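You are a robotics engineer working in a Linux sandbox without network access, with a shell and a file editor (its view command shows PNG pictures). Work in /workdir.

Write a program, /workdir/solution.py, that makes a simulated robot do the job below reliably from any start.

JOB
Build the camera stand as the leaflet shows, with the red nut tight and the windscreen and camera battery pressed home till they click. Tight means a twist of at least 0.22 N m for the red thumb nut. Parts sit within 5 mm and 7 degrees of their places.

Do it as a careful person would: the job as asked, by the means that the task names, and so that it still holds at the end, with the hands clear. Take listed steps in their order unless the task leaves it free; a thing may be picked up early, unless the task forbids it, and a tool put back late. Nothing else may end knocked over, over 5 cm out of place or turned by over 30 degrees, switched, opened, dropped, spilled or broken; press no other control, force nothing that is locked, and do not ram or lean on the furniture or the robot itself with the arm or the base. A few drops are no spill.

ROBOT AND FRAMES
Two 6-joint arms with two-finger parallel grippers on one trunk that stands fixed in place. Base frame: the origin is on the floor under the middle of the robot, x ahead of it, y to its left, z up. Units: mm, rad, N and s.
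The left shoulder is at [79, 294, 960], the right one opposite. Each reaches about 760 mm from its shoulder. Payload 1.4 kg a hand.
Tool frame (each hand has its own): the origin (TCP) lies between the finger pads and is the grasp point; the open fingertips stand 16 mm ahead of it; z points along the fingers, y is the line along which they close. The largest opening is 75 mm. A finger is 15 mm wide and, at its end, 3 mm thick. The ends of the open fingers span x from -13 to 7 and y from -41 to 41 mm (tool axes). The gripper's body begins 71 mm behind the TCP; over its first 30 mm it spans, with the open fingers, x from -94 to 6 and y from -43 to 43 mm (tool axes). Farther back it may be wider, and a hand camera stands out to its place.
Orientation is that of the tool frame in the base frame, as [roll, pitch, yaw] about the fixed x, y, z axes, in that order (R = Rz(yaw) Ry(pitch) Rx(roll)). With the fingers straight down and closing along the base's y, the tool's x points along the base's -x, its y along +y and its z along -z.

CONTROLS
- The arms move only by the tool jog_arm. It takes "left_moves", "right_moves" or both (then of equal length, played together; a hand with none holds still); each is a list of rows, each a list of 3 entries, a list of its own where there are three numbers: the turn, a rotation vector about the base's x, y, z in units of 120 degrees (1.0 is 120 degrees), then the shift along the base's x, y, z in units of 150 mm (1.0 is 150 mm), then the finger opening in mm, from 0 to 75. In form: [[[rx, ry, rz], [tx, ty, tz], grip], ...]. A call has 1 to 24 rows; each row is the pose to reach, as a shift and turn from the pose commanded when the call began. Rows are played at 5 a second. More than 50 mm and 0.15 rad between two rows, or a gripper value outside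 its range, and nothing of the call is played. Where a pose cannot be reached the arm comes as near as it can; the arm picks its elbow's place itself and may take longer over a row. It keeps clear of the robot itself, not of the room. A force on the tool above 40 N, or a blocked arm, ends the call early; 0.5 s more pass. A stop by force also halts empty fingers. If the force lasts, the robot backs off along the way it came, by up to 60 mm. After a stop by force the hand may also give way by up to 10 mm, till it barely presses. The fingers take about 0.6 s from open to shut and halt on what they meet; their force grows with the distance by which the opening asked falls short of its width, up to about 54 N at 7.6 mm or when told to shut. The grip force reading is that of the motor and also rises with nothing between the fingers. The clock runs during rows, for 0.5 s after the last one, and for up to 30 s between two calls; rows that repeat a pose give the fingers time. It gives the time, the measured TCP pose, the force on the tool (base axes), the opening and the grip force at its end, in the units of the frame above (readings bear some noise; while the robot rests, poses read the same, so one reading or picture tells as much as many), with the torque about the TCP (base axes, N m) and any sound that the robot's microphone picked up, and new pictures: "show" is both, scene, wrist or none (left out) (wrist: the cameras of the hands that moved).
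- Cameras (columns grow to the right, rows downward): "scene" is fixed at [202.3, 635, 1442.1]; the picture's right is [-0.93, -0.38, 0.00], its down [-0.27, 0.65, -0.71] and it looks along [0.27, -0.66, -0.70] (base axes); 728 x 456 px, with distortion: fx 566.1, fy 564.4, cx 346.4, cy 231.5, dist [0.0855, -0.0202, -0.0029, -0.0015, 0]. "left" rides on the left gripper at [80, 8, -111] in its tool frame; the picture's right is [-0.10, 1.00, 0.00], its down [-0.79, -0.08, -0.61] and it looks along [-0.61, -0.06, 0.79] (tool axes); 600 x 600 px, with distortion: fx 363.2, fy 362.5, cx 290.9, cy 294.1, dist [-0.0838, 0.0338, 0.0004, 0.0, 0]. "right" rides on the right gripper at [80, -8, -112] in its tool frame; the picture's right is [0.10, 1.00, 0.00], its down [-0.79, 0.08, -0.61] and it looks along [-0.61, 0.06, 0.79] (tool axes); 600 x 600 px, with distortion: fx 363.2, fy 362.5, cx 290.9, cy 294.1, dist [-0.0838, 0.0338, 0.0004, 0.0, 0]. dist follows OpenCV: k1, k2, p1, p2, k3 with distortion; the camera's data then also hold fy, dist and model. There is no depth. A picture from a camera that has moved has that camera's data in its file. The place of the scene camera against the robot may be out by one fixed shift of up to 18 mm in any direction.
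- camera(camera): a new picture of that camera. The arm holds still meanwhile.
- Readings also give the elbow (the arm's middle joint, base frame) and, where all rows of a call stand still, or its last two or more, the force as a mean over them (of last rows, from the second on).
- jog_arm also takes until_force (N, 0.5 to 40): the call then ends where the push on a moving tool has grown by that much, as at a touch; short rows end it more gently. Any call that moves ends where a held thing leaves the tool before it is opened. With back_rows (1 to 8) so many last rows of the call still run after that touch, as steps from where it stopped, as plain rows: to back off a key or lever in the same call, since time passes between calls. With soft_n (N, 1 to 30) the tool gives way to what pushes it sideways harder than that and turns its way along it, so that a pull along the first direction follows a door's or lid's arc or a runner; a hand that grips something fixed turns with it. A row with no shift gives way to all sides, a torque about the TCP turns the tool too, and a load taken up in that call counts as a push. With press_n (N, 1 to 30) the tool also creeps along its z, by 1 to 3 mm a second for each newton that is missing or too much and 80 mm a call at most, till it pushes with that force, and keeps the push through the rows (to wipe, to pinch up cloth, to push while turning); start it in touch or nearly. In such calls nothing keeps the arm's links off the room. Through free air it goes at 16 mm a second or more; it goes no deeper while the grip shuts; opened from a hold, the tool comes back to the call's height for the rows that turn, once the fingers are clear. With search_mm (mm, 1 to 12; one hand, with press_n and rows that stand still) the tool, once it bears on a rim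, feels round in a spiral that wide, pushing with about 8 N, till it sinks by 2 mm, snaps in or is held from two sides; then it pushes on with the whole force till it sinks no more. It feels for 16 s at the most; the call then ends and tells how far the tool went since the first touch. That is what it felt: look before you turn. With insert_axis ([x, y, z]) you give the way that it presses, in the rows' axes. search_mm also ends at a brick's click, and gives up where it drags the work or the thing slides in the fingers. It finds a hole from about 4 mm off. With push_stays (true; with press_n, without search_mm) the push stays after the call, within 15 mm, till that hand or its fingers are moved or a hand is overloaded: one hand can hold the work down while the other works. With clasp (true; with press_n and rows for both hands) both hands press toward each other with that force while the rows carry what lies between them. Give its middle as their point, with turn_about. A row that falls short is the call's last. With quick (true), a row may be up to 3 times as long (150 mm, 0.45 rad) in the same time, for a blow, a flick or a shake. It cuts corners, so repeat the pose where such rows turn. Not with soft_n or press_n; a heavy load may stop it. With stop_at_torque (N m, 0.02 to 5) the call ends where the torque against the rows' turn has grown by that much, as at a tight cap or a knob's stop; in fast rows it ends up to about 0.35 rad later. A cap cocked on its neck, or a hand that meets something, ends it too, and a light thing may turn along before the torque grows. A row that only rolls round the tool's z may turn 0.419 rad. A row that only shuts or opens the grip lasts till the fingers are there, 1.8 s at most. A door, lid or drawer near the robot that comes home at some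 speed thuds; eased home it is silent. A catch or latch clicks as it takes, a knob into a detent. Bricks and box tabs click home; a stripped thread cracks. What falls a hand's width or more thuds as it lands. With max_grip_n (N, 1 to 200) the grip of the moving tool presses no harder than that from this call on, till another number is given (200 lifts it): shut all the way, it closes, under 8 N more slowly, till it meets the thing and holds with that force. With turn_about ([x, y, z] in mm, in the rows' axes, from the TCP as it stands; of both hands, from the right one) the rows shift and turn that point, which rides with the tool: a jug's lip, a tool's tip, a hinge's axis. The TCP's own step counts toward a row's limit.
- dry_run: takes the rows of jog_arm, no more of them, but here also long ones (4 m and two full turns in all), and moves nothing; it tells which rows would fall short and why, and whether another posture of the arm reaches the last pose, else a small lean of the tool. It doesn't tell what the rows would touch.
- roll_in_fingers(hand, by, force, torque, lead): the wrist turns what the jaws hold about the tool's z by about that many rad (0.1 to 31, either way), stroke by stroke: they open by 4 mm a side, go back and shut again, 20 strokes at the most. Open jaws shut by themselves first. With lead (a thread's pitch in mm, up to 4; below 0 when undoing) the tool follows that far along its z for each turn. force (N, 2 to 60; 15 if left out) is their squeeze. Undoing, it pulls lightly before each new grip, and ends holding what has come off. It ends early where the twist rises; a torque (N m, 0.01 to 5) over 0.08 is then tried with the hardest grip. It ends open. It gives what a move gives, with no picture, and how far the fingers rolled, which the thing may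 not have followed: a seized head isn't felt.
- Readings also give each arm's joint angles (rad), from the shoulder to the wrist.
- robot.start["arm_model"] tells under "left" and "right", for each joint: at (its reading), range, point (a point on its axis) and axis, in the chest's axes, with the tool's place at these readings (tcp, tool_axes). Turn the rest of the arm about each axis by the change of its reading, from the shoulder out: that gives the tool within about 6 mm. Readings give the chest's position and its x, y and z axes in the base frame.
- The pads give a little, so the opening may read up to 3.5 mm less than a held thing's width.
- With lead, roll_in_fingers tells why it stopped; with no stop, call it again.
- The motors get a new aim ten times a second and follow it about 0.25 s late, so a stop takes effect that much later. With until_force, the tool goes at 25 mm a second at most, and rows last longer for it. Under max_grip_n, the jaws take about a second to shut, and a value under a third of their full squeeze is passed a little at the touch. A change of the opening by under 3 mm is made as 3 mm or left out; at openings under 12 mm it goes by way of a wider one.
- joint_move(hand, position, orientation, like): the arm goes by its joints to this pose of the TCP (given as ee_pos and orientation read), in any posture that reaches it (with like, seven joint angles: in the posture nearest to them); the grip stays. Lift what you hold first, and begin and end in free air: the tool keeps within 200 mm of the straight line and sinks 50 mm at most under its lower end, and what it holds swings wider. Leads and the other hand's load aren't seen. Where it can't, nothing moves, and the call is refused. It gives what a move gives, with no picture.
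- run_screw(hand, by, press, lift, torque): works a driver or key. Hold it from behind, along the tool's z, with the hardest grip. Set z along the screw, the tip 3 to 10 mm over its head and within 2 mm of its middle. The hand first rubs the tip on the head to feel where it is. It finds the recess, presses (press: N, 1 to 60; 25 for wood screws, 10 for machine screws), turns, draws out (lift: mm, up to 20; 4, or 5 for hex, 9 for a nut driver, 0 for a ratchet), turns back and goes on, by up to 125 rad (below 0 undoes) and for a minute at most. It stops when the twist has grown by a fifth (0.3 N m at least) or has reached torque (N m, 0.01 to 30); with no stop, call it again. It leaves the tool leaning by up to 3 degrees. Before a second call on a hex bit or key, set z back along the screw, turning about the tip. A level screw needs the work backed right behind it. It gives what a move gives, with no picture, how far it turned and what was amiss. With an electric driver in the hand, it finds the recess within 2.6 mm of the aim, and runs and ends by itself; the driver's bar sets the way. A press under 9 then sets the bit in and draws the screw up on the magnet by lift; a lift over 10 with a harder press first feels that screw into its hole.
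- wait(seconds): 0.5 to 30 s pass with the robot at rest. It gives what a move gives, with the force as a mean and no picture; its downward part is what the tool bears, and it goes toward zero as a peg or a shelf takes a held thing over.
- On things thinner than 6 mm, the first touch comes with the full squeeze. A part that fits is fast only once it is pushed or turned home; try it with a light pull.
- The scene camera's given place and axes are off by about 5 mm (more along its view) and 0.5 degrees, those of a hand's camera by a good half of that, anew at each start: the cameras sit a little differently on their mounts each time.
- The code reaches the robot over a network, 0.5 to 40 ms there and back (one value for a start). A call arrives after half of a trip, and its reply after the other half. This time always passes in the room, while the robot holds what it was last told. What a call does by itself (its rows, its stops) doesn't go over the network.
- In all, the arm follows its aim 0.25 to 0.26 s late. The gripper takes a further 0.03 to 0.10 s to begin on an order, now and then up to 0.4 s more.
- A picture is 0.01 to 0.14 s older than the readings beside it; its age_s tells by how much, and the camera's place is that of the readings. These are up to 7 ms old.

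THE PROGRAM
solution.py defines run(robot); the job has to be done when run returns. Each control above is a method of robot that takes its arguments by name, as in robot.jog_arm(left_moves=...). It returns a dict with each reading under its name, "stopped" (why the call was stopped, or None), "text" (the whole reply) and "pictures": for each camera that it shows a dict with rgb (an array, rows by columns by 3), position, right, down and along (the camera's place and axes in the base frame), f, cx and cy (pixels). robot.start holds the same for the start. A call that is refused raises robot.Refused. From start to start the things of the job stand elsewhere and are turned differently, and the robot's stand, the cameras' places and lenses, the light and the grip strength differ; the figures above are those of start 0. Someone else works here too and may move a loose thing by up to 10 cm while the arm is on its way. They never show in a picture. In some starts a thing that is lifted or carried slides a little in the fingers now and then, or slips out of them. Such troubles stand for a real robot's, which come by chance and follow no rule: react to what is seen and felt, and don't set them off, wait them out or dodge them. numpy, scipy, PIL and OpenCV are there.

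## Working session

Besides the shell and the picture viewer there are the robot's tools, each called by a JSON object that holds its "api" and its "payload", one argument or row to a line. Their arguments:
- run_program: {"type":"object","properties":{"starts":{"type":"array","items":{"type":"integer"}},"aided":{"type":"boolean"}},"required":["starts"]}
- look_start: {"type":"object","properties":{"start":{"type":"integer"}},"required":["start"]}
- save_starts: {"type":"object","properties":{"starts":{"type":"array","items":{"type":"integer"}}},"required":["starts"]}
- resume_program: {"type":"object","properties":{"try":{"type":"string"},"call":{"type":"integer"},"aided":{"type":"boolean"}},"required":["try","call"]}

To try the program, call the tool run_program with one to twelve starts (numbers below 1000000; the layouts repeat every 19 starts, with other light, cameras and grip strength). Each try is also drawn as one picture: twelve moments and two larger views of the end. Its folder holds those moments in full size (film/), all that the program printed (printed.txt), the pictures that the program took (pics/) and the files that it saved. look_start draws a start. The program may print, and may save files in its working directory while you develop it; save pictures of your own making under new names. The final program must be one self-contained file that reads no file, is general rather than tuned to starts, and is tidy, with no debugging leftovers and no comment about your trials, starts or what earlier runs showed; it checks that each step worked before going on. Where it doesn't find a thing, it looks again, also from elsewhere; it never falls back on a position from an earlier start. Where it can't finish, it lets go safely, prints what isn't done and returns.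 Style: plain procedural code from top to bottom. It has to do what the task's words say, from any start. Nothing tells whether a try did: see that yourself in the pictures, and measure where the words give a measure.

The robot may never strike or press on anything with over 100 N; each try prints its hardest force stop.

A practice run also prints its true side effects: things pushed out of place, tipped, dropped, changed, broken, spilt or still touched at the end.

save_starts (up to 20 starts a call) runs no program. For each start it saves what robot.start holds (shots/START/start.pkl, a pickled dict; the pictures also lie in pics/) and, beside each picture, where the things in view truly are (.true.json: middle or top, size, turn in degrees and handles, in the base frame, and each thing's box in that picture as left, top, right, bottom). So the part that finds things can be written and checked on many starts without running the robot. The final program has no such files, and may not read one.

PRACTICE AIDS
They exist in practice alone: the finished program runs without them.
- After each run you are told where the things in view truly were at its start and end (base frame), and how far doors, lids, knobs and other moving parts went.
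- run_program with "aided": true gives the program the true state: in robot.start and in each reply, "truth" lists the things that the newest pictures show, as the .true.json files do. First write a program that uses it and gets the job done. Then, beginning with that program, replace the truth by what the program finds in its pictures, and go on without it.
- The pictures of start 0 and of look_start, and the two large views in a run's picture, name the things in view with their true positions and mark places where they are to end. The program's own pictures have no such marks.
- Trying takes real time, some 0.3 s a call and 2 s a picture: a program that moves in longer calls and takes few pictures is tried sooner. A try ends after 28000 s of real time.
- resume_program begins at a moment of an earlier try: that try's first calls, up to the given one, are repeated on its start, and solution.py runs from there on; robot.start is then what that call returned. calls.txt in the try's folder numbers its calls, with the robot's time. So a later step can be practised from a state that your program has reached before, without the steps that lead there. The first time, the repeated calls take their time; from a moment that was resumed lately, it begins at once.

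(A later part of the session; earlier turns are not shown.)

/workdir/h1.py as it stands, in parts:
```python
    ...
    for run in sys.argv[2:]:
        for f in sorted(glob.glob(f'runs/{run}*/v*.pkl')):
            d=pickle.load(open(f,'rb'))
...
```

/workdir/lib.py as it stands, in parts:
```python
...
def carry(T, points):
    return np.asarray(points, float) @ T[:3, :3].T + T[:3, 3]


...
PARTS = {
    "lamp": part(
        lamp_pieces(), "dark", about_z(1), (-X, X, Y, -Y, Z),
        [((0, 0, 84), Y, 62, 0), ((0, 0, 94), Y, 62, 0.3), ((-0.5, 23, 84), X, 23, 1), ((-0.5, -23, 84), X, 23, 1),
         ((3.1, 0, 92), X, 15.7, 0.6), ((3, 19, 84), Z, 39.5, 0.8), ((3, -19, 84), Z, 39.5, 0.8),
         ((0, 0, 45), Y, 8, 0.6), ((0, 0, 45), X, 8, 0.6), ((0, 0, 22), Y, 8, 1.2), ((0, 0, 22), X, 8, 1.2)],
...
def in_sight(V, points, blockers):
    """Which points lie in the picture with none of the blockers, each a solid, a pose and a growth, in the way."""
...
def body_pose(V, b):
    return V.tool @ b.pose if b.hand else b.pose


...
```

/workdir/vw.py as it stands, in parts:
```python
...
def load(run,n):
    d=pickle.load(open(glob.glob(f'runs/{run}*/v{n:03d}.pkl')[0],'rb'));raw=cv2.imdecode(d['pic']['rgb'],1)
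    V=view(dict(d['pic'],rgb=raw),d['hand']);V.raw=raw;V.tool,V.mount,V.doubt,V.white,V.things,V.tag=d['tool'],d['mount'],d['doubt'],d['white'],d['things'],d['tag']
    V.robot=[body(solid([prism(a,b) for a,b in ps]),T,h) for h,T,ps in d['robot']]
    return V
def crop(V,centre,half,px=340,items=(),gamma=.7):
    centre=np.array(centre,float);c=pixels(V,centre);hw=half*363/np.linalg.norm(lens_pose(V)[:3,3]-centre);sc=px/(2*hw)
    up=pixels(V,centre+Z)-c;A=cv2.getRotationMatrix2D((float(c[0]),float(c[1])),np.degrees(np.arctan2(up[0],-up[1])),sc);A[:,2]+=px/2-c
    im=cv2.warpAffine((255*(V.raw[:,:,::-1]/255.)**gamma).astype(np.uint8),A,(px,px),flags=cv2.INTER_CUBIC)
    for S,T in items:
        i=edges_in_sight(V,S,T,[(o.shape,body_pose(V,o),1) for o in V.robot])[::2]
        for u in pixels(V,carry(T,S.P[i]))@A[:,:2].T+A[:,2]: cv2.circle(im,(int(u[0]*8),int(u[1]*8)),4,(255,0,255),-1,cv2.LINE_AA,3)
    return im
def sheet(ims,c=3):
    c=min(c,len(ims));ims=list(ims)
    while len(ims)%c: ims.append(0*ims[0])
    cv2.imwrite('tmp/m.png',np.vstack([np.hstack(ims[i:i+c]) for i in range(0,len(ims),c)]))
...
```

{"api": "run_program", "payload": {
  "starts": [178,179,180,181,182,183,184,185,186,187,188,189]
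}}

```text
start 178: the program ran to its end; ended at 924 s after 391 calls; force stops 0; side effects: none; picture: runs/053_start178/film.png
truly, at the start (base frame, mm): silver post middle [553.0, 275.0, 839.0], turned -90.0 degrees; blue camera arm middle [421.0, 281.0, 755.0], turned -123.0 degrees; black camera middle [318.0, 63.0, 774.0], turned -115.0 degrees; small lamp middle [581.0, -29.0, 757.0], turned 49.0 degrees; white diffuser middle [478.0, -155.0, 770.0], turned -90.0 degrees; silver microphone middle [568.0, -170.0, 789.0], turned -90.0 degrees; red thumb nut middle [289.0, 131.0, 756.0], turned -81.0 degrees; yellow camera battery middle [420.0, -141.0, 751.0], turned 24.0 degrees; orange windscreen middle [323.0, -2.0, 759.0], turned 106.0 degrees; stand plate middle [448.0, 100.0, 767.0], turned -90.0 degrees; grey kit board middle [458.0, 100.0, 755.0], turned -90.0 degrees
truly, at the end (base frame, mm): silver post middle [509.0, 100.0, 847.0], turned -90.0 degrees; blue camera arm middle [463.0, 100.0, 923.0], turned -90.0 degrees; black camera middle [427.0, 100.0, 933.0], turned -90.0 degrees; small lamp middle [510.0, 176.0, 805.0], turned -90.0 degrees; white diffuser middle [503.0, 176.0, 845.0], turned -90.0 degrees; silver microphone middle [510.0, 24.0, 797.0], turned -86.0 degrees; red thumb nut middle [507.0, 100.0, 939.0], turned -66.0 degrees; yellow camera battery middle [427.0, 100.0, 959.0], turned 90.0 degrees; orange windscreen middle [510.0, 24.0, 836.0], turned 131.0 degrees; stand plate middle [448.0, 100.0, 767.0], turned -90.0 degrees
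[28] the lamp slipped out of the right hand
The camera stand is built.

start 179: the program ran to its end; ended at 1047 s after 455 calls; force stops 0; side effects: none; picture: runs/053_start179/film.png
truly, at the start (base frame, mm): silver post middle [603.0, 325.0, 839.0], turned -90.0 degrees; blue camera arm middle [598.0, 416.0, 755.0], turned 115.0 degrees; black camera middle [459.0, -27.0, 774.0], turned -115.0 degrees; small lamp middle [694.0, 71.0, 773.0], turned -180.0 degrees; white diffuser middle [528.0, -105.0, 770.0], turned -90.0 degrees; silver microphone middle [618.0, -120.0, 789.0], turned -90.0 degrees; red thumb nut middle [370.0, -3.0, 756.0], turned 158.0 degrees; yellow camera battery middle [379.0, -154.0, 751.0], turned 95.0 degrees; orange windscreen middle [350.0, 61.0, 759.0], turned -171.0 degrees; stand plate middle [498.0, 150.0, 767.0], turned -90.0 degrees; grey kit board middle [508.0, 150.0, 755.0], turned -90.0 degrees
truly, at the end (base frame, mm): silver post middle [559.0, 150.0, 847.0], turned -90.0 degrees; blue camera arm middle [513.0, 150.0, 923.0], turned -90.0 degrees; black camera middle [477.0, 151.0, 933.0], turned -90.0 degrees; small lamp middle [560.0, 226.0, 805.0], turned -90.0 degrees; white diffuser middle [554.0, 226.0, 845.0], turned -90.0 degrees; silver microphone middle [560.0, 74.0, 797.0], turned -90.0 degrees; red thumb nut middle [558.0, 150.0, 939.0], turned 116.0 degrees; yellow camera battery middle [477.0, 151.0, 959.0], turned 89.0 degrees; orange windscreen middle [560.0, 74.0, 836.0], turned 116.0 degrees; stand plate middle [498.0, 150.0, 767.0], turned -90.0 degrees; grey kit board middle [508.0, 150.0, 755.0], turned -90.0 degrees
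[59] the lamp slid in the fingers instead of entering its seat
[225] the arm slipped out of the left hand
[400] the battery slipped out of the left hand
The camera stand is built.

start 180: the program ran to its end; ended at 1071 s after 433 calls; force stops 0; side effects: none; picture: runs/053_start180/film.png
truly, at the start (base frame, mm): silver post middle [553.0, 325.0, 839.0], turned -90.0 degrees; blue camera arm middle [458.0, 424.0, 755.0], turned -87.0 degrees; black camera middle [308.0, -7.0, 774.0], turned -172.0 degrees; small lamp middle [591.0, 236.0, 757.0], turned 168.0 degrees; white diffuser middle [478.0, -105.0, 770.0], turned -90.0 degrees; silver microphone middle [568.0, -120.0, 789.0], turned -90.0 degrees; red thumb nut middle [278.0, 290.0, 751.0], turned -15.0 degrees; yellow camera battery middle [616.0, -120.0, 751.0], turned -18.0 degrees; orange windscreen middle [410.0, 292.0, 759.0], turned 68.0 degrees; stand plate middle [448.0, 150.0, 767.0], turned -90.0 degrees; grey kit board middle [458.0, 150.0, 755.0], turned -90.0 degrees
truly, at the end (base frame, mm): silver post middle [509.0, 150.0, 847.0], turned -90.0 degrees; blue camera arm middle [463.0, 150.0, 923.0], turned -90.0 degrees; black camera middle [428.0, 149.0, 933.0], turned -90.0 degrees; small lamp middle [509.0, 226.0, 805.0], turned -90.0 degrees; white diffuser middle [503.0, 226.0, 845.0], turned -90.0 degrees; silver microphone middle [510.0, 74.0, 797.0], turned -89.0 degrees; red thumb nut middle [507.0, 150.0, 939.0], turned -33.0 degrees; yellow camera battery middle [427.0, 149.0, 959.0], turned -91.0 degrees; orange windscreen middle [510.0, 74.0, 836.0], turned 124.0 degrees; stand plate middle [448.0, 150.0, 767.0], turned -90.0 degrees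; grey kit board middle [458.0, 150.0, 755.0], turned -90.0 degrees
[25] the left hand did not get hold of the lamp
The camera stand is built.

start 181: the program ran to its end; ended at 980 s after 413 calls; force stops 0; side effects: none; picture: runs/053_start181/film.png
truly, at the start (base frame, mm): silver post middle [603.0, 175.0, 839.0], turned -90.0 degrees; blue camera arm middle [545.0, 308.0, 755.0], turned 39.0 degrees; black camera middle [355.0, 22.0, 774.0], turned -31.0 degrees; small lamp middle [629.0, -94.0, 757.0], turned -28.0 degrees; white diffuser middle [528.0, -255.0, 770.0], turned -90.0 degrees; silver microphone middle [618.0, -270.0, 789.0], turned -90.0 degrees; red thumb nut middle [455.0, 154.0, 756.0], turned -32.0 degrees; yellow camera battery middle [557.0, -272.0, 751.0], turned -179.0 degrees; orange windscreen middle [343.0, -166.0, 759.0], turned 153.0 degrees; stand plate middle [498.0, 0.0, 767.0], turned -90.0 degrees; grey kit board middle [508.0, 0.0, 755.0], turned -90.0 degrees
truly, at the end (base frame, mm): silver post middle [559.0, 0.0, 847.0], turned -90.0 degrees; blue camera arm middle [513.0, 0.0, 923.0], turned -90.0 degrees; black camera middle [477.0, 0.0, 933.0], turned -90.0 degrees; small lamp middle [559.0, 76.0, 805.0], turned -92.0 degrees; white diffuser middle [553.0, 76.0, 845.0], turned -93.0 degrees; silver microphone middle [560.0, -76.0, 797.0], turned -90.0 degrees; red thumb nut middle [557.0, 0.0, 939.0], turned -10.0 degrees; yellow camera battery middle [477.0, 0.0, 960.0], turned 90.0 degrees; orange windscreen middle [560.0, -76.0, 836.0], turned 166.0 degrees
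The camera stand is built.

start 182: the program ran to its end; ended at 930 s after 401 calls; force stops 0; side effects: none; picture: runs/053_start182/film.png
truly, at the start (base frame, mm): silver post middle [553.0, 225.0, 839.0], turned -90.0 degrees; blue camera arm middle [560.0, 320.0, 755.0], turned 32.0 degrees; black camera middle [358.0, -115.0, 776.0], turned -90.0 degrees; small lamp middle [596.0, -117.0, 757.0], turned 179.0 degrees; white diffuser middle [478.0, -205.0, 770.0], turned -90.0 degrees; silver microphone middle [568.0, -220.0, 789.0], turned -90.0 degrees; red thumb nut middle [497.0, 200.0, 756.0], turned 76.0 degrees; yellow camera battery middle [429.0, -294.0, 746.0], turned -158.0 degrees; orange windscreen middle [276.0, 48.0, 757.0], turned -135.0 degrees; stand plate middle [448.0, 50.0, 767.0], turned -90.0 degrees; grey kit board middle [458.0, 50.0, 755.0], turned -90.0 degrees
truly, at the end (base frame, mm): silver post middle [509.0, 50.0, 847.0], turned -90.0 degrees; blue camera arm middle [463.0, 51.0, 923.0], turned -91.0 degrees; black camera middle [427.0, 51.0, 933.0], turned -91.0 degrees; small lamp middle [509.0, 126.0, 805.0], turned -92.0 degrees; white diffuser middle [503.0, 126.0, 845.0], turned -93.0 degrees; silver microphone middle [510.0, -26.0, 797.0], turned -47.0 degrees; red thumb nut middle [507.0, 50.0, 939.0], turned 69.0 degrees; yellow camera battery middle [427.0, 51.0, 959.0], turned -92.0 degrees; orange windscreen middle [510.0, -26.0, 836.0], turned 132.0 degrees
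The camera stand is built.

start 183: the program ran to its end; ended at 1347 s after 542 calls; force stops 0; side effects: none; picture: runs/053_start183/film.png
truly, at the start (base frame, mm): silver post middle [503.0, 225.0, 839.0], turned -90.0 degrees; blue camera arm middle [398.0, 335.0, 755.0], turned 9.0 degrees; black camera middle [246.0, -10.0, 774.0], turned -141.0 degrees; small lamp middle [508.0, -55.0, 776.0], turned -30.0 degrees; white diffuser middle [428.0, -205.0, 770.0], turned -90.0 degrees; silver microphone middle [518.0, -220.0, 789.0], turned -90.0 degrees; red thumb nut middle [279.0, 202.0, 756.0], turned 75.0 degrees; yellow camera battery middle [263.0, -133.0, 751.0], turned -70.0 degrees; orange windscreen middle [226.0, -71.0, 757.0], turned -137.0 degrees; stand plate middle [398.0, 50.0, 767.0], turned -90.0 degrees; grey kit board middle [408.0, 50.0, 755.0], turned -90.0 degrees
truly, at the end (base frame, mm): silver post middle [459.0, 50.0, 847.0], turned -90.0 degrees; blue camera arm middle [413.0, 51.0, 923.0], turned -91.0 degrees; black camera middle [377.0, 51.0, 933.0], turned -92.0 degrees; small lamp middle [459.0, 126.0, 805.0], turned -92.0 degrees; white diffuser middle [453.0, 127.0, 845.0], turned -93.0 degrees; silver microphone middle [460.0, -26.0, 797.0], turned -90.0 degrees; red thumb nut middle [457.0, 50.0, 939.0], turned 49.0 degrees; yellow camera battery middle [377.0, 51.0, 959.0], turned 88.0 degrees; orange windscreen middle [460.0, -26.0, 836.0], turned 106.0 degrees
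[375] the camera slipped out of the left hand
[448] the battery slipped out of the left hand
The camera stand is built.

start 184: the program ran to its end; ended at 887 s after 389 calls; force stops 0; side effects: none; picture: runs/053_start184/film.png
truly, at the start (base frame, mm): silver post middle [603.0, 125.0, 839.0], turned -90.0 degrees; blue camera arm middle [464.0, 147.0, 755.0], turned -103.0 degrees; black camera middle [354.0, -7.0, 774.0], turned -121.0 degrees; small lamp middle [567.0, -206.0, 756.0], turned -175.0 degrees; white diffuser middle [528.0, -305.0, 770.0], turned -90.0 degrees; silver microphone middle [618.0, -320.0, 789.0], turned -90.0 degrees; red thumb nut middle [330.0, -142.0, 754.0], turned 84.0 degrees; yellow camera battery middle [448.0, -375.0, 748.0], turned 73.0 degrees; orange windscreen middle [468.0, -191.0, 759.0], turned -13.0 degrees; stand plate middle [498.0, -50.0, 767.0], turned -90.0 degrees; grey kit board middle [508.0, -50.0, 755.0], turned -90.0 degrees
truly, at the end (base frame, mm): silver post middle [559.0, -51.0, 847.0], turned -90.0 degrees; blue camera arm middle [513.0, -51.0, 923.0], turned -91.0 degrees; black camera middle [477.0, -51.0, 934.0], turned -91.0 degrees; small lamp middle [559.0, 26.0, 805.0], turned -90.0 degrees; white diffuser middle [553.0, 26.0, 845.0], turned -91.0 degrees; silver microphone middle [560.0, -126.0, 797.0], turned -89.0 degrees; red thumb nut middle [557.0, -52.0, 939.0], turned -22.0 degrees; yellow camera battery middle [477.0, -51.0, 959.0], turned 90.0 degrees; orange windscreen middle [560.0, -126.0, 836.0], turned -179.0 degrees
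[234] the nut is not where it was
The camera stand is built.

start 185: the program ran to its end; ended at 880 s after 378 calls; force stops 0; side effects: none; picture: runs/053_start185/film.png
truly, at the start (base frame, mm): silver post middle [603.0, 275.0, 839.0], turned -90.0 degrees; blue camera arm middle [523.0, 285.0, 755.0], turned -179.0 degrees; black camera middle [364.0, 96.0, 774.0], turned -60.0 degrees; small lamp middle [564.0, -78.0, 757.0], turned -155.0 degrees; white diffuser middle [528.0, -155.0, 770.0], turned -90.0 degrees; silver microphone middle [618.0, -170.0, 789.0], turned -90.0 degrees; red thumb nut middle [345.0, 242.0, 756.0], turned 16.0 degrees; yellow camera battery middle [419.0, -192.0, 751.0], turned 81.0 degrees; orange windscreen middle [368.0, 170.0, 759.0], turned 129.0 degrees; stand plate middle [498.0, 100.0, 767.0], turned -90.0 degrees; grey kit board middle [508.0, 100.0, 755.0], turned -90.0 degrees
truly, at the end (base frame, mm): silver post middle [559.0, 100.0, 847.0], turned -90.0 degrees; blue camera arm middle [513.0, 100.0, 923.0], turned -90.0 degrees; black camera middle [477.0, 100.0, 933.0], turned -90.0 degrees; small lamp middle [559.0, 176.0, 805.0], turned -89.0 degrees; white diffuser middle [553.0, 176.0, 845.0], turned -89.0 degrees; silver microphone middle [560.0, 24.0, 797.0], turned -89.0 degrees; red thumb nut middle [557.0, 100.0, 939.0], turned 38.0 degrees; yellow camera battery middle [477.0, 100.0, 959.0], turned 90.0 degrees; orange windscreen middle [560.0, 24.0, 836.0], turned 45.0 degrees
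The camera stand is built.

start 186: the program ran to its end; ended at 896 s after 376 calls; force stops 0; side effects: none; picture: runs/053_start186/film.png
truly, at the start (base frame, mm): silver post middle [553.0, 225.0, 839.0], turned -90.0 degrees; blue camera arm middle [547.0, 338.0, 755.0], turned -91.0 degrees; black camera middle [358.0, -115.0, 776.0], turned -90.0 degrees; small lamp middle [589.0, -63.0, 757.0], turned -123.0 degrees; white diffuser middle [478.0, -205.0, 770.0], turned -90.0 degrees; silver microphone middle [568.0, -220.0, 789.0], turned -90.0 degrees; red thumb nut middle [453.0, 203.0, 756.0], turned 37.0 degrees; yellow camera battery middle [358.0, -306.0, 746.0], turned -145.0 degrees; orange windscreen middle [303.0, -38.0, 759.0], turned -49.0 degrees; stand plate middle [448.0, 50.0, 767.0], turned -90.0 degrees; grey kit board middle [458.0, 50.0, 755.0], turned -90.0 degrees
truly, at the end (base frame, mm): silver post middle [509.0, 50.0, 847.0], turned -90.0 degrees; blue camera arm middle [463.0, 50.0, 923.0], turned -90.0 degrees; black camera middle [427.0, 51.0, 933.0], turned -90.0 degrees; silver microphone middle [510.0, -26.0, 797.0], turned -46.0 degrees; red thumb nut middle [507.0, 50.0, 939.0], turned -16.0 degrees; yellow camera battery middle [427.0, 51.0, 959.0], turned -89.0 degrees; orange windscreen middle [510.0, -26.0, 836.0], turned 44.0 degrees
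The camera stand is built.

start 187: the program ran to its end; ended at 929 s after 406 calls; force stops 0; side effects: none; picture: runs/053_start187/film.png
truly, at the start (base frame, mm): silver post middle [553.0, 175.0, 839.0], turned -90.0 degrees; blue camera arm middle [547.0, 283.0, 755.0], turned 97.0 degrees; black camera middle [292.0, 21.0, 774.0], turned -178.0 degrees; small lamp middle [581.0, -177.0, 757.0], turned -176.0 degrees; white diffuser middle [478.0, -255.0, 770.0], turned -90.0 degrees; silver microphone middle [568.0, -270.0, 789.0], turned -90.0 degrees; red thumb nut middle [417.0, 138.0, 756.0], turned -88.0 degrees; yellow camera battery middle [426.0, -234.0, 751.0], turned -35.0 degrees; orange windscreen middle [401.0, -142.0, 759.0], turned -19.0 degrees; stand plate middle [448.0, 0.0, 767.0], turned -90.0 degrees; grey kit board middle [458.0, 0.0, 755.0], turned -90.0 degrees
truly, at the end (base frame, mm): silver post middle [509.0, 0.0, 847.0], turned -90.0 degrees; blue camera arm middle [463.0, 0.0, 923.0], turned -91.0 degrees; black camera middle [427.0, 0.0, 933.0], turned -91.0 degrees; small lamp middle [509.0, 76.0, 805.0], turned -91.0 degrees; white diffuser middle [503.0, 76.0, 845.0], turned -91.0 degrees; silver microphone middle [510.0, -76.0, 797.0], turned -79.0 degrees; red thumb nut middle [507.0, -1.0, 939.0], turned -108.0 degrees; yellow camera battery middle [427.0, -1.0, 959.0], turned -91.0 degrees; orange windscreen middle [510.0, -76.0, 836.0], turned 179.0 degrees
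The camera stand is built.

start 188: the program ran to its end; ended at 1173 s after 454 calls; force stops 0; side effects: none; picture: runs/053_start188/film.png
truly, at the start (base frame, mm): silver post middle [553.0, 125.0, 839.0], turned -90.0 degrees; blue camera arm middle [497.0, 185.0, 755.0], turned 0.0 degrees; black camera middle [289.0, 42.0, 774.0], turned 11.0 degrees; small lamp middle [578.0, -230.0, 757.0], turned 177.0 degrees; white diffuser middle [478.0, -305.0, 770.0], turned -90.0 degrees; silver microphone middle [568.0, -320.0, 789.0], turned -90.0 degrees; red thumb nut middle [302.0, 101.0, 756.0], turned -36.0 degrees; yellow camera battery middle [565.0, -387.0, 746.0], turned 90.0 degrees; orange windscreen middle [459.0, -222.0, 759.0], turned 148.0 degrees
truly, at the end (base frame, mm): silver post middle [508.0, -50.0, 847.0], turned -90.0 degrees; blue camera arm middle [462.0, -50.0, 923.0], turned -90.0 degrees; black camera middle [428.0, -49.0, 933.0], turned -90.0 degrees; small lamp middle [509.0, 26.0, 805.0], turned -90.0 degrees; white diffuser middle [502.0, 26.0, 845.0], turned -90.0 degrees; silver microphone middle [510.0, -126.0, 797.0], turned -90.0 degrees; red thumb nut middle [507.0, -50.0, 939.0], turned -9.0 degrees; yellow camera battery middle [427.0, -49.0, 959.0], turned -90.0 degrees; orange windscreen middle [510.0, -126.0, 836.0], turned 46.0 degrees
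The camera stand is built.

start 189: the program ran to its end; ended at 1074 s after 436 calls; force stops 0; side effects: none; picture: runs/053_start189/film.png
truly, at the start (base frame, mm): silver post middle [603.0, 175.0, 839.0], turned -90.0 degrees; blue camera arm middle [504.0, 239.0, 755.0], turned 155.0 degrees; black camera middle [372.0, -71.0, 774.0], turned -18.0 degrees; small lamp middle [638.0, 65.0, 757.0], turned -23.0 degrees; white diffuser middle [528.0, -255.0, 770.0], turned -90.0 degrees; silver microphone middle [618.0, -270.0, 789.0], turned -90.0 degrees; red thumb nut middle [542.0, 138.0, 756.0], turned -102.0 degrees; yellow camera battery middle [478.0, -209.0, 751.0], turned 34.0 degrees; orange windscreen middle [361.0, -173.0, 759.0], turned 150.0 degrees
truly, at the end (base frame, mm): silver post middle [559.0, 0.0, 847.0], turned -90.0 degrees; blue camera arm middle [513.0, 0.0, 923.0], turned -90.0 degrees; black camera middle [477.0, 1.0, 933.0], turned -90.0 degrees; small lamp middle [559.0, 76.0, 805.0], turned -90.0 degrees; white diffuser middle [553.0, 76.0, 845.0], turned -89.0 degrees; silver microphone middle [560.0, -76.0, 797.0], turned -74.0 degrees; red thumb nut middle [557.0, 0.0, 939.0], turned -93.0 degrees; yellow camera battery middle [477.0, 1.0, 960.0], turned 89.0 degrees; orange windscreen middle [560.0, -76.0, 836.0], turned 46.0 degrees
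[143] the windscreen is not where it was
The camera stand is built.
```

View /workdir/runs/053_start186/film.png

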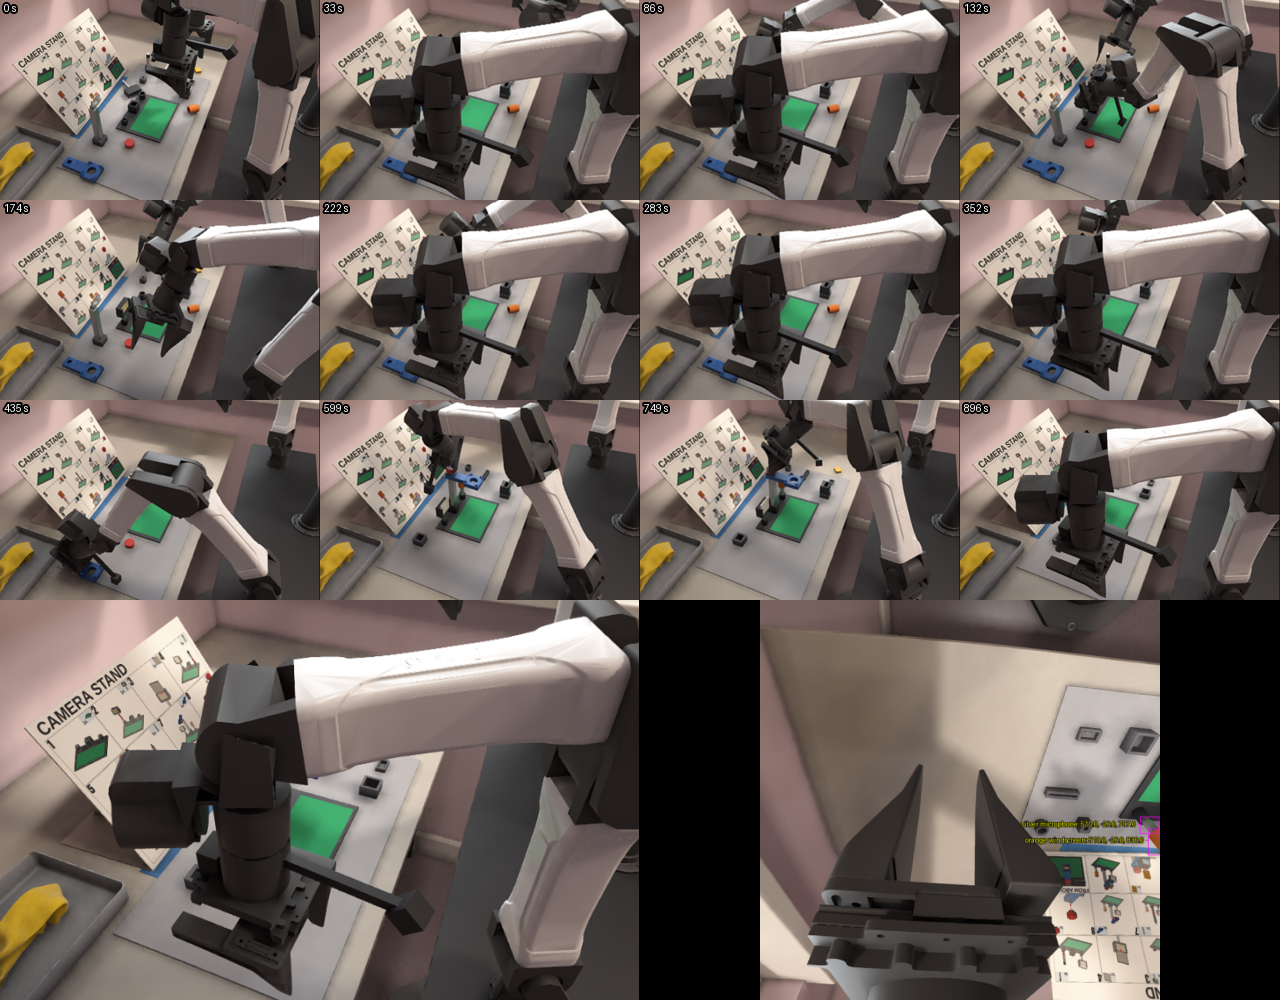

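```bash
cd /workdir; for f in runs/053*/log.txt; do echo $f $(grep -c snap $f) $(grep twist $f | tail -1 | awk '{print $4}') ; done; grep -h -B12 -A14 "slid in the fingers" runs/053_start179/log.txt | cut -c1-200;  grep -h -B4 -A8 "did not get hold" runs/053_start180/log.txt | cut -c1-200
```

```text
runs/053_start178/log.txt 2 0.55
runs/053_start179/log.txt 2 0.54
runs/053_start180/log.txt 2 0.58
runs/053_start181/log.txt 2 0.59
runs/053_start182/log.txt 2 0.52
runs/053_start183/log.txt 2 0.54
runs/053_start184/log.txt 2 0.59
runs/053_start185/log.txt 2 0.54
runs/053_start186/log.txt 2 0.54
runs/053_start187/log.txt 2 0.62
runs/053_start188/log.txt 2 0.50
runs/053_start189/log.txt 2 0.61
[46 140s] home_in 1 (-0.2 0.5 -1.6|0.0 0.0 0.1)
[48 140s] o016 r kit0.85 (-0.2 0.5 -0.2|-0.1 0.0 0.2) l kit0.82 (0.1 0.4 -0.2|-0.0 -0.0 0.1) lamp 0.86/790 (0.0 -0.0 0.1|-0.0 -0.0 0.0)
[48 140s] misfit 31.3 (-0.1 0.5 -1.3|0.0 0.0 0.1) F [-4.7 -5.1  3.4]
[50 145s]   lean 2 tip [64.9 79.2 31.8] F [-8.  -8.7  6.8]
[51 146s]   lean 4 tip [63.3 77.3 30.5] F [ 2.8  4.8 -2.3]
[52 149s]   lean 4 tip [62.9 76.3 28.4] F [-3.  -2.4  4.4]
[53 150s]   lean 6 tip [63.  76.4 27.9] F [-8.9 -9.2  8.4]
[54 153s]   lean 8 tip [63.  76.7 26.8] F [-5.5 -4.8  8. ]
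[55 155s]   lean 8 tip [62.6 76.5 24.2] F [-8.  -6.  10.4]
[57 160s] sink 9 reached 16.7 (-0.3 1.1 24.4|1.2 -1.5 -0.2) F [ 3.2  4.7 -2. ]
[59 160s] o018 r kit0.81 (0.2 -0.6 -0.0|0.0 -0.1 -0.1) l kit0.80 (-0.1 -0.7 -0.3|0.0 0.0 0.0) lamp 0.88/763 (0.0 -0.1 0.1|-0.0 -0.1 0.0)
[59 160s] misfit 0 (-1.9 -2.3 -25.0|-1.2 1.5 0.3) F [ 3.2  4.7 -2. ]
[59 160s] TROUBLE mount:2539 mount:2383 bring_home:2302 put_in:2182 Trouble('the lamp slid in the fingers instead of entering its seat')
[59 160s] STATE lamp1 59
[63 165s] o019 r kit0.87 (-0.1 -0.1 -1.0|-0.1 0.1 0.0) lamp 0.76/330 (0.3 0.2 -0.4|0.1 0.1 0.0)
[63 165s] put_in lamp p[60.1 54.2 91.6] tilt90 az46
[68 173s] o021 r kit0.86 (0.2 -0.3 0.7|0.0 -0.0 0.0) l kit0.86 (-0.4 0.5 -0.6|-0.1 0.1 0.1) lamp 0.86/877 (-0.0 -0.1 0.1|-0.0 -0.0 0.0)
[68 173s] misfit 31.3 (-0.8 -2.5 -16.2|-0.1 -0.0 -0.2) F [-3.3 -3.8  1. ]
[69 176s] home_in 1 (0.6 0.2 1.1|0.5 -0.5 -0.2)
[71 176s] o023 r kit0.84 (-0.2 0.2 0.2|0.0 -0.0 0.0) l kit0.80 (-0.1 0.3 -0.2|-0.0 0.0 0.1) lamp 0.80/873 (0.0 -0.0 -0.0|-0.1 -0.0 -0.0)
[71 176s] misfit 31.3 (0.6 0.6 1.0|0.7 -0.4 -0.2) F [-4.9 -5.4  3.1]
[73 180s]   lean 2 tip [64.4 78.4 31. ] F [-7.5 -8.7  7.2]
[74 182s]   lean 4 tip [63.  76.5 30.4] F [ 2.4  3.9 -1.8]
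[75 184s]   lean 4 tip [60.7 75.6 23.3] F [-1.6 -2.3  4.6]
[76 186s]   lean 4 tip [60.5 75.9 16.9] F [-1.2 -2.4  5.1]
[78 190s] sink 7 reached 2.0 (-1.1 2.0 4.5|-0.6 0.6 0.6) F [-3.4 -5.2  2.4]
[80 190s] o025 r kit0.78 (2.2 -1.6 0.0|0.1 -0.0 -0.2) l kit0.84 (-0.0 0.2 -0.2|0.0 -0.0 0.0) lamp 0.81/751 (-0.0 -0.1 0.1|-0.1 -0.0 0.1)
[19 51s] STATE lamp 19
[19 51s] make_sure lamp [1588, 1357] [] calls 0 changed False
[19 51s] take lamp left w62.0 slant[-5. -0. 19.]-0 p[149.5 115.   19.6] tilt16 az78 grasp [ 7.4  0.  82. ] [-1.   0.   0.3]
[22 88s] o008 l kit0.85 (-4.3 -3.4 -3.4|-0.0 -0.4 0.2) lamp 0.90/256 (-0.1 -0.0 -0.5|0.2 -0.1 -0.1)
[25 93s] TROUBLE mount:2539 mount:2383 bring_home:2297 pick_up:1971 take:1883 Trouble('the left hand did not get hold of the lamp')
[25 93s] STATE lamp1 25
[29 97s] hunt lamp
[31 101s]   look_at v009 left [143.2  85.2  11.6] kit 0.85
[31 101s]   adopt lamp [141.   90.2  12.3] up [ 1. -0.  0.] 0.81 0.97 389 [473]
[33 105s]   look_at v010 left [145.9 113.1  12.1] kit 0.89
[33 105s]   adopt lamp [141.9  90.6  11.8] up [1. 0. 0.] 0.85 0.98 600 [771]
[33 105s] make_sure lamp [771] [] calls 0 changed False
[33 105s] take lamp left w8.0 slant[6. 0. 0.]0 p[129.   56.7  23.3] tilt30 az68 grasp [11.   0.  15.6] [-0.9  0.   0.5]
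```

```bash
cd /workdir && cat > k13.py <<'E'
"""python k13.py RUN : the last views that show the lamp and diffuser"""
from vw import *
import os
run=sys.argv[1]; last=max(int(os.path.basename(f)[1:4]) for f in glob.glob(f'runs/{run}*/v*.pkl')); ims=[]
for n in range(last,0,-1):
    V=load(run,n); T=V.things['diffuser'][2]; S=PARTS['diffuser']
    if in_sight(V,carry(T,S.corners),[(o.shape,body_pose(V,o),1) for o in V.robot]).mean()>.7:
        ims.append(crop(V,carry(T,S.middle),70,260,[(S,T)])); cv2.putText(ims[-1],f'{n}/{last}',(2,12),0,0.4,(255,255,255))
    if len(ims)==3: break
sheet(ims)
E
python k13.py 053_start186
```

```text
(no output)
```

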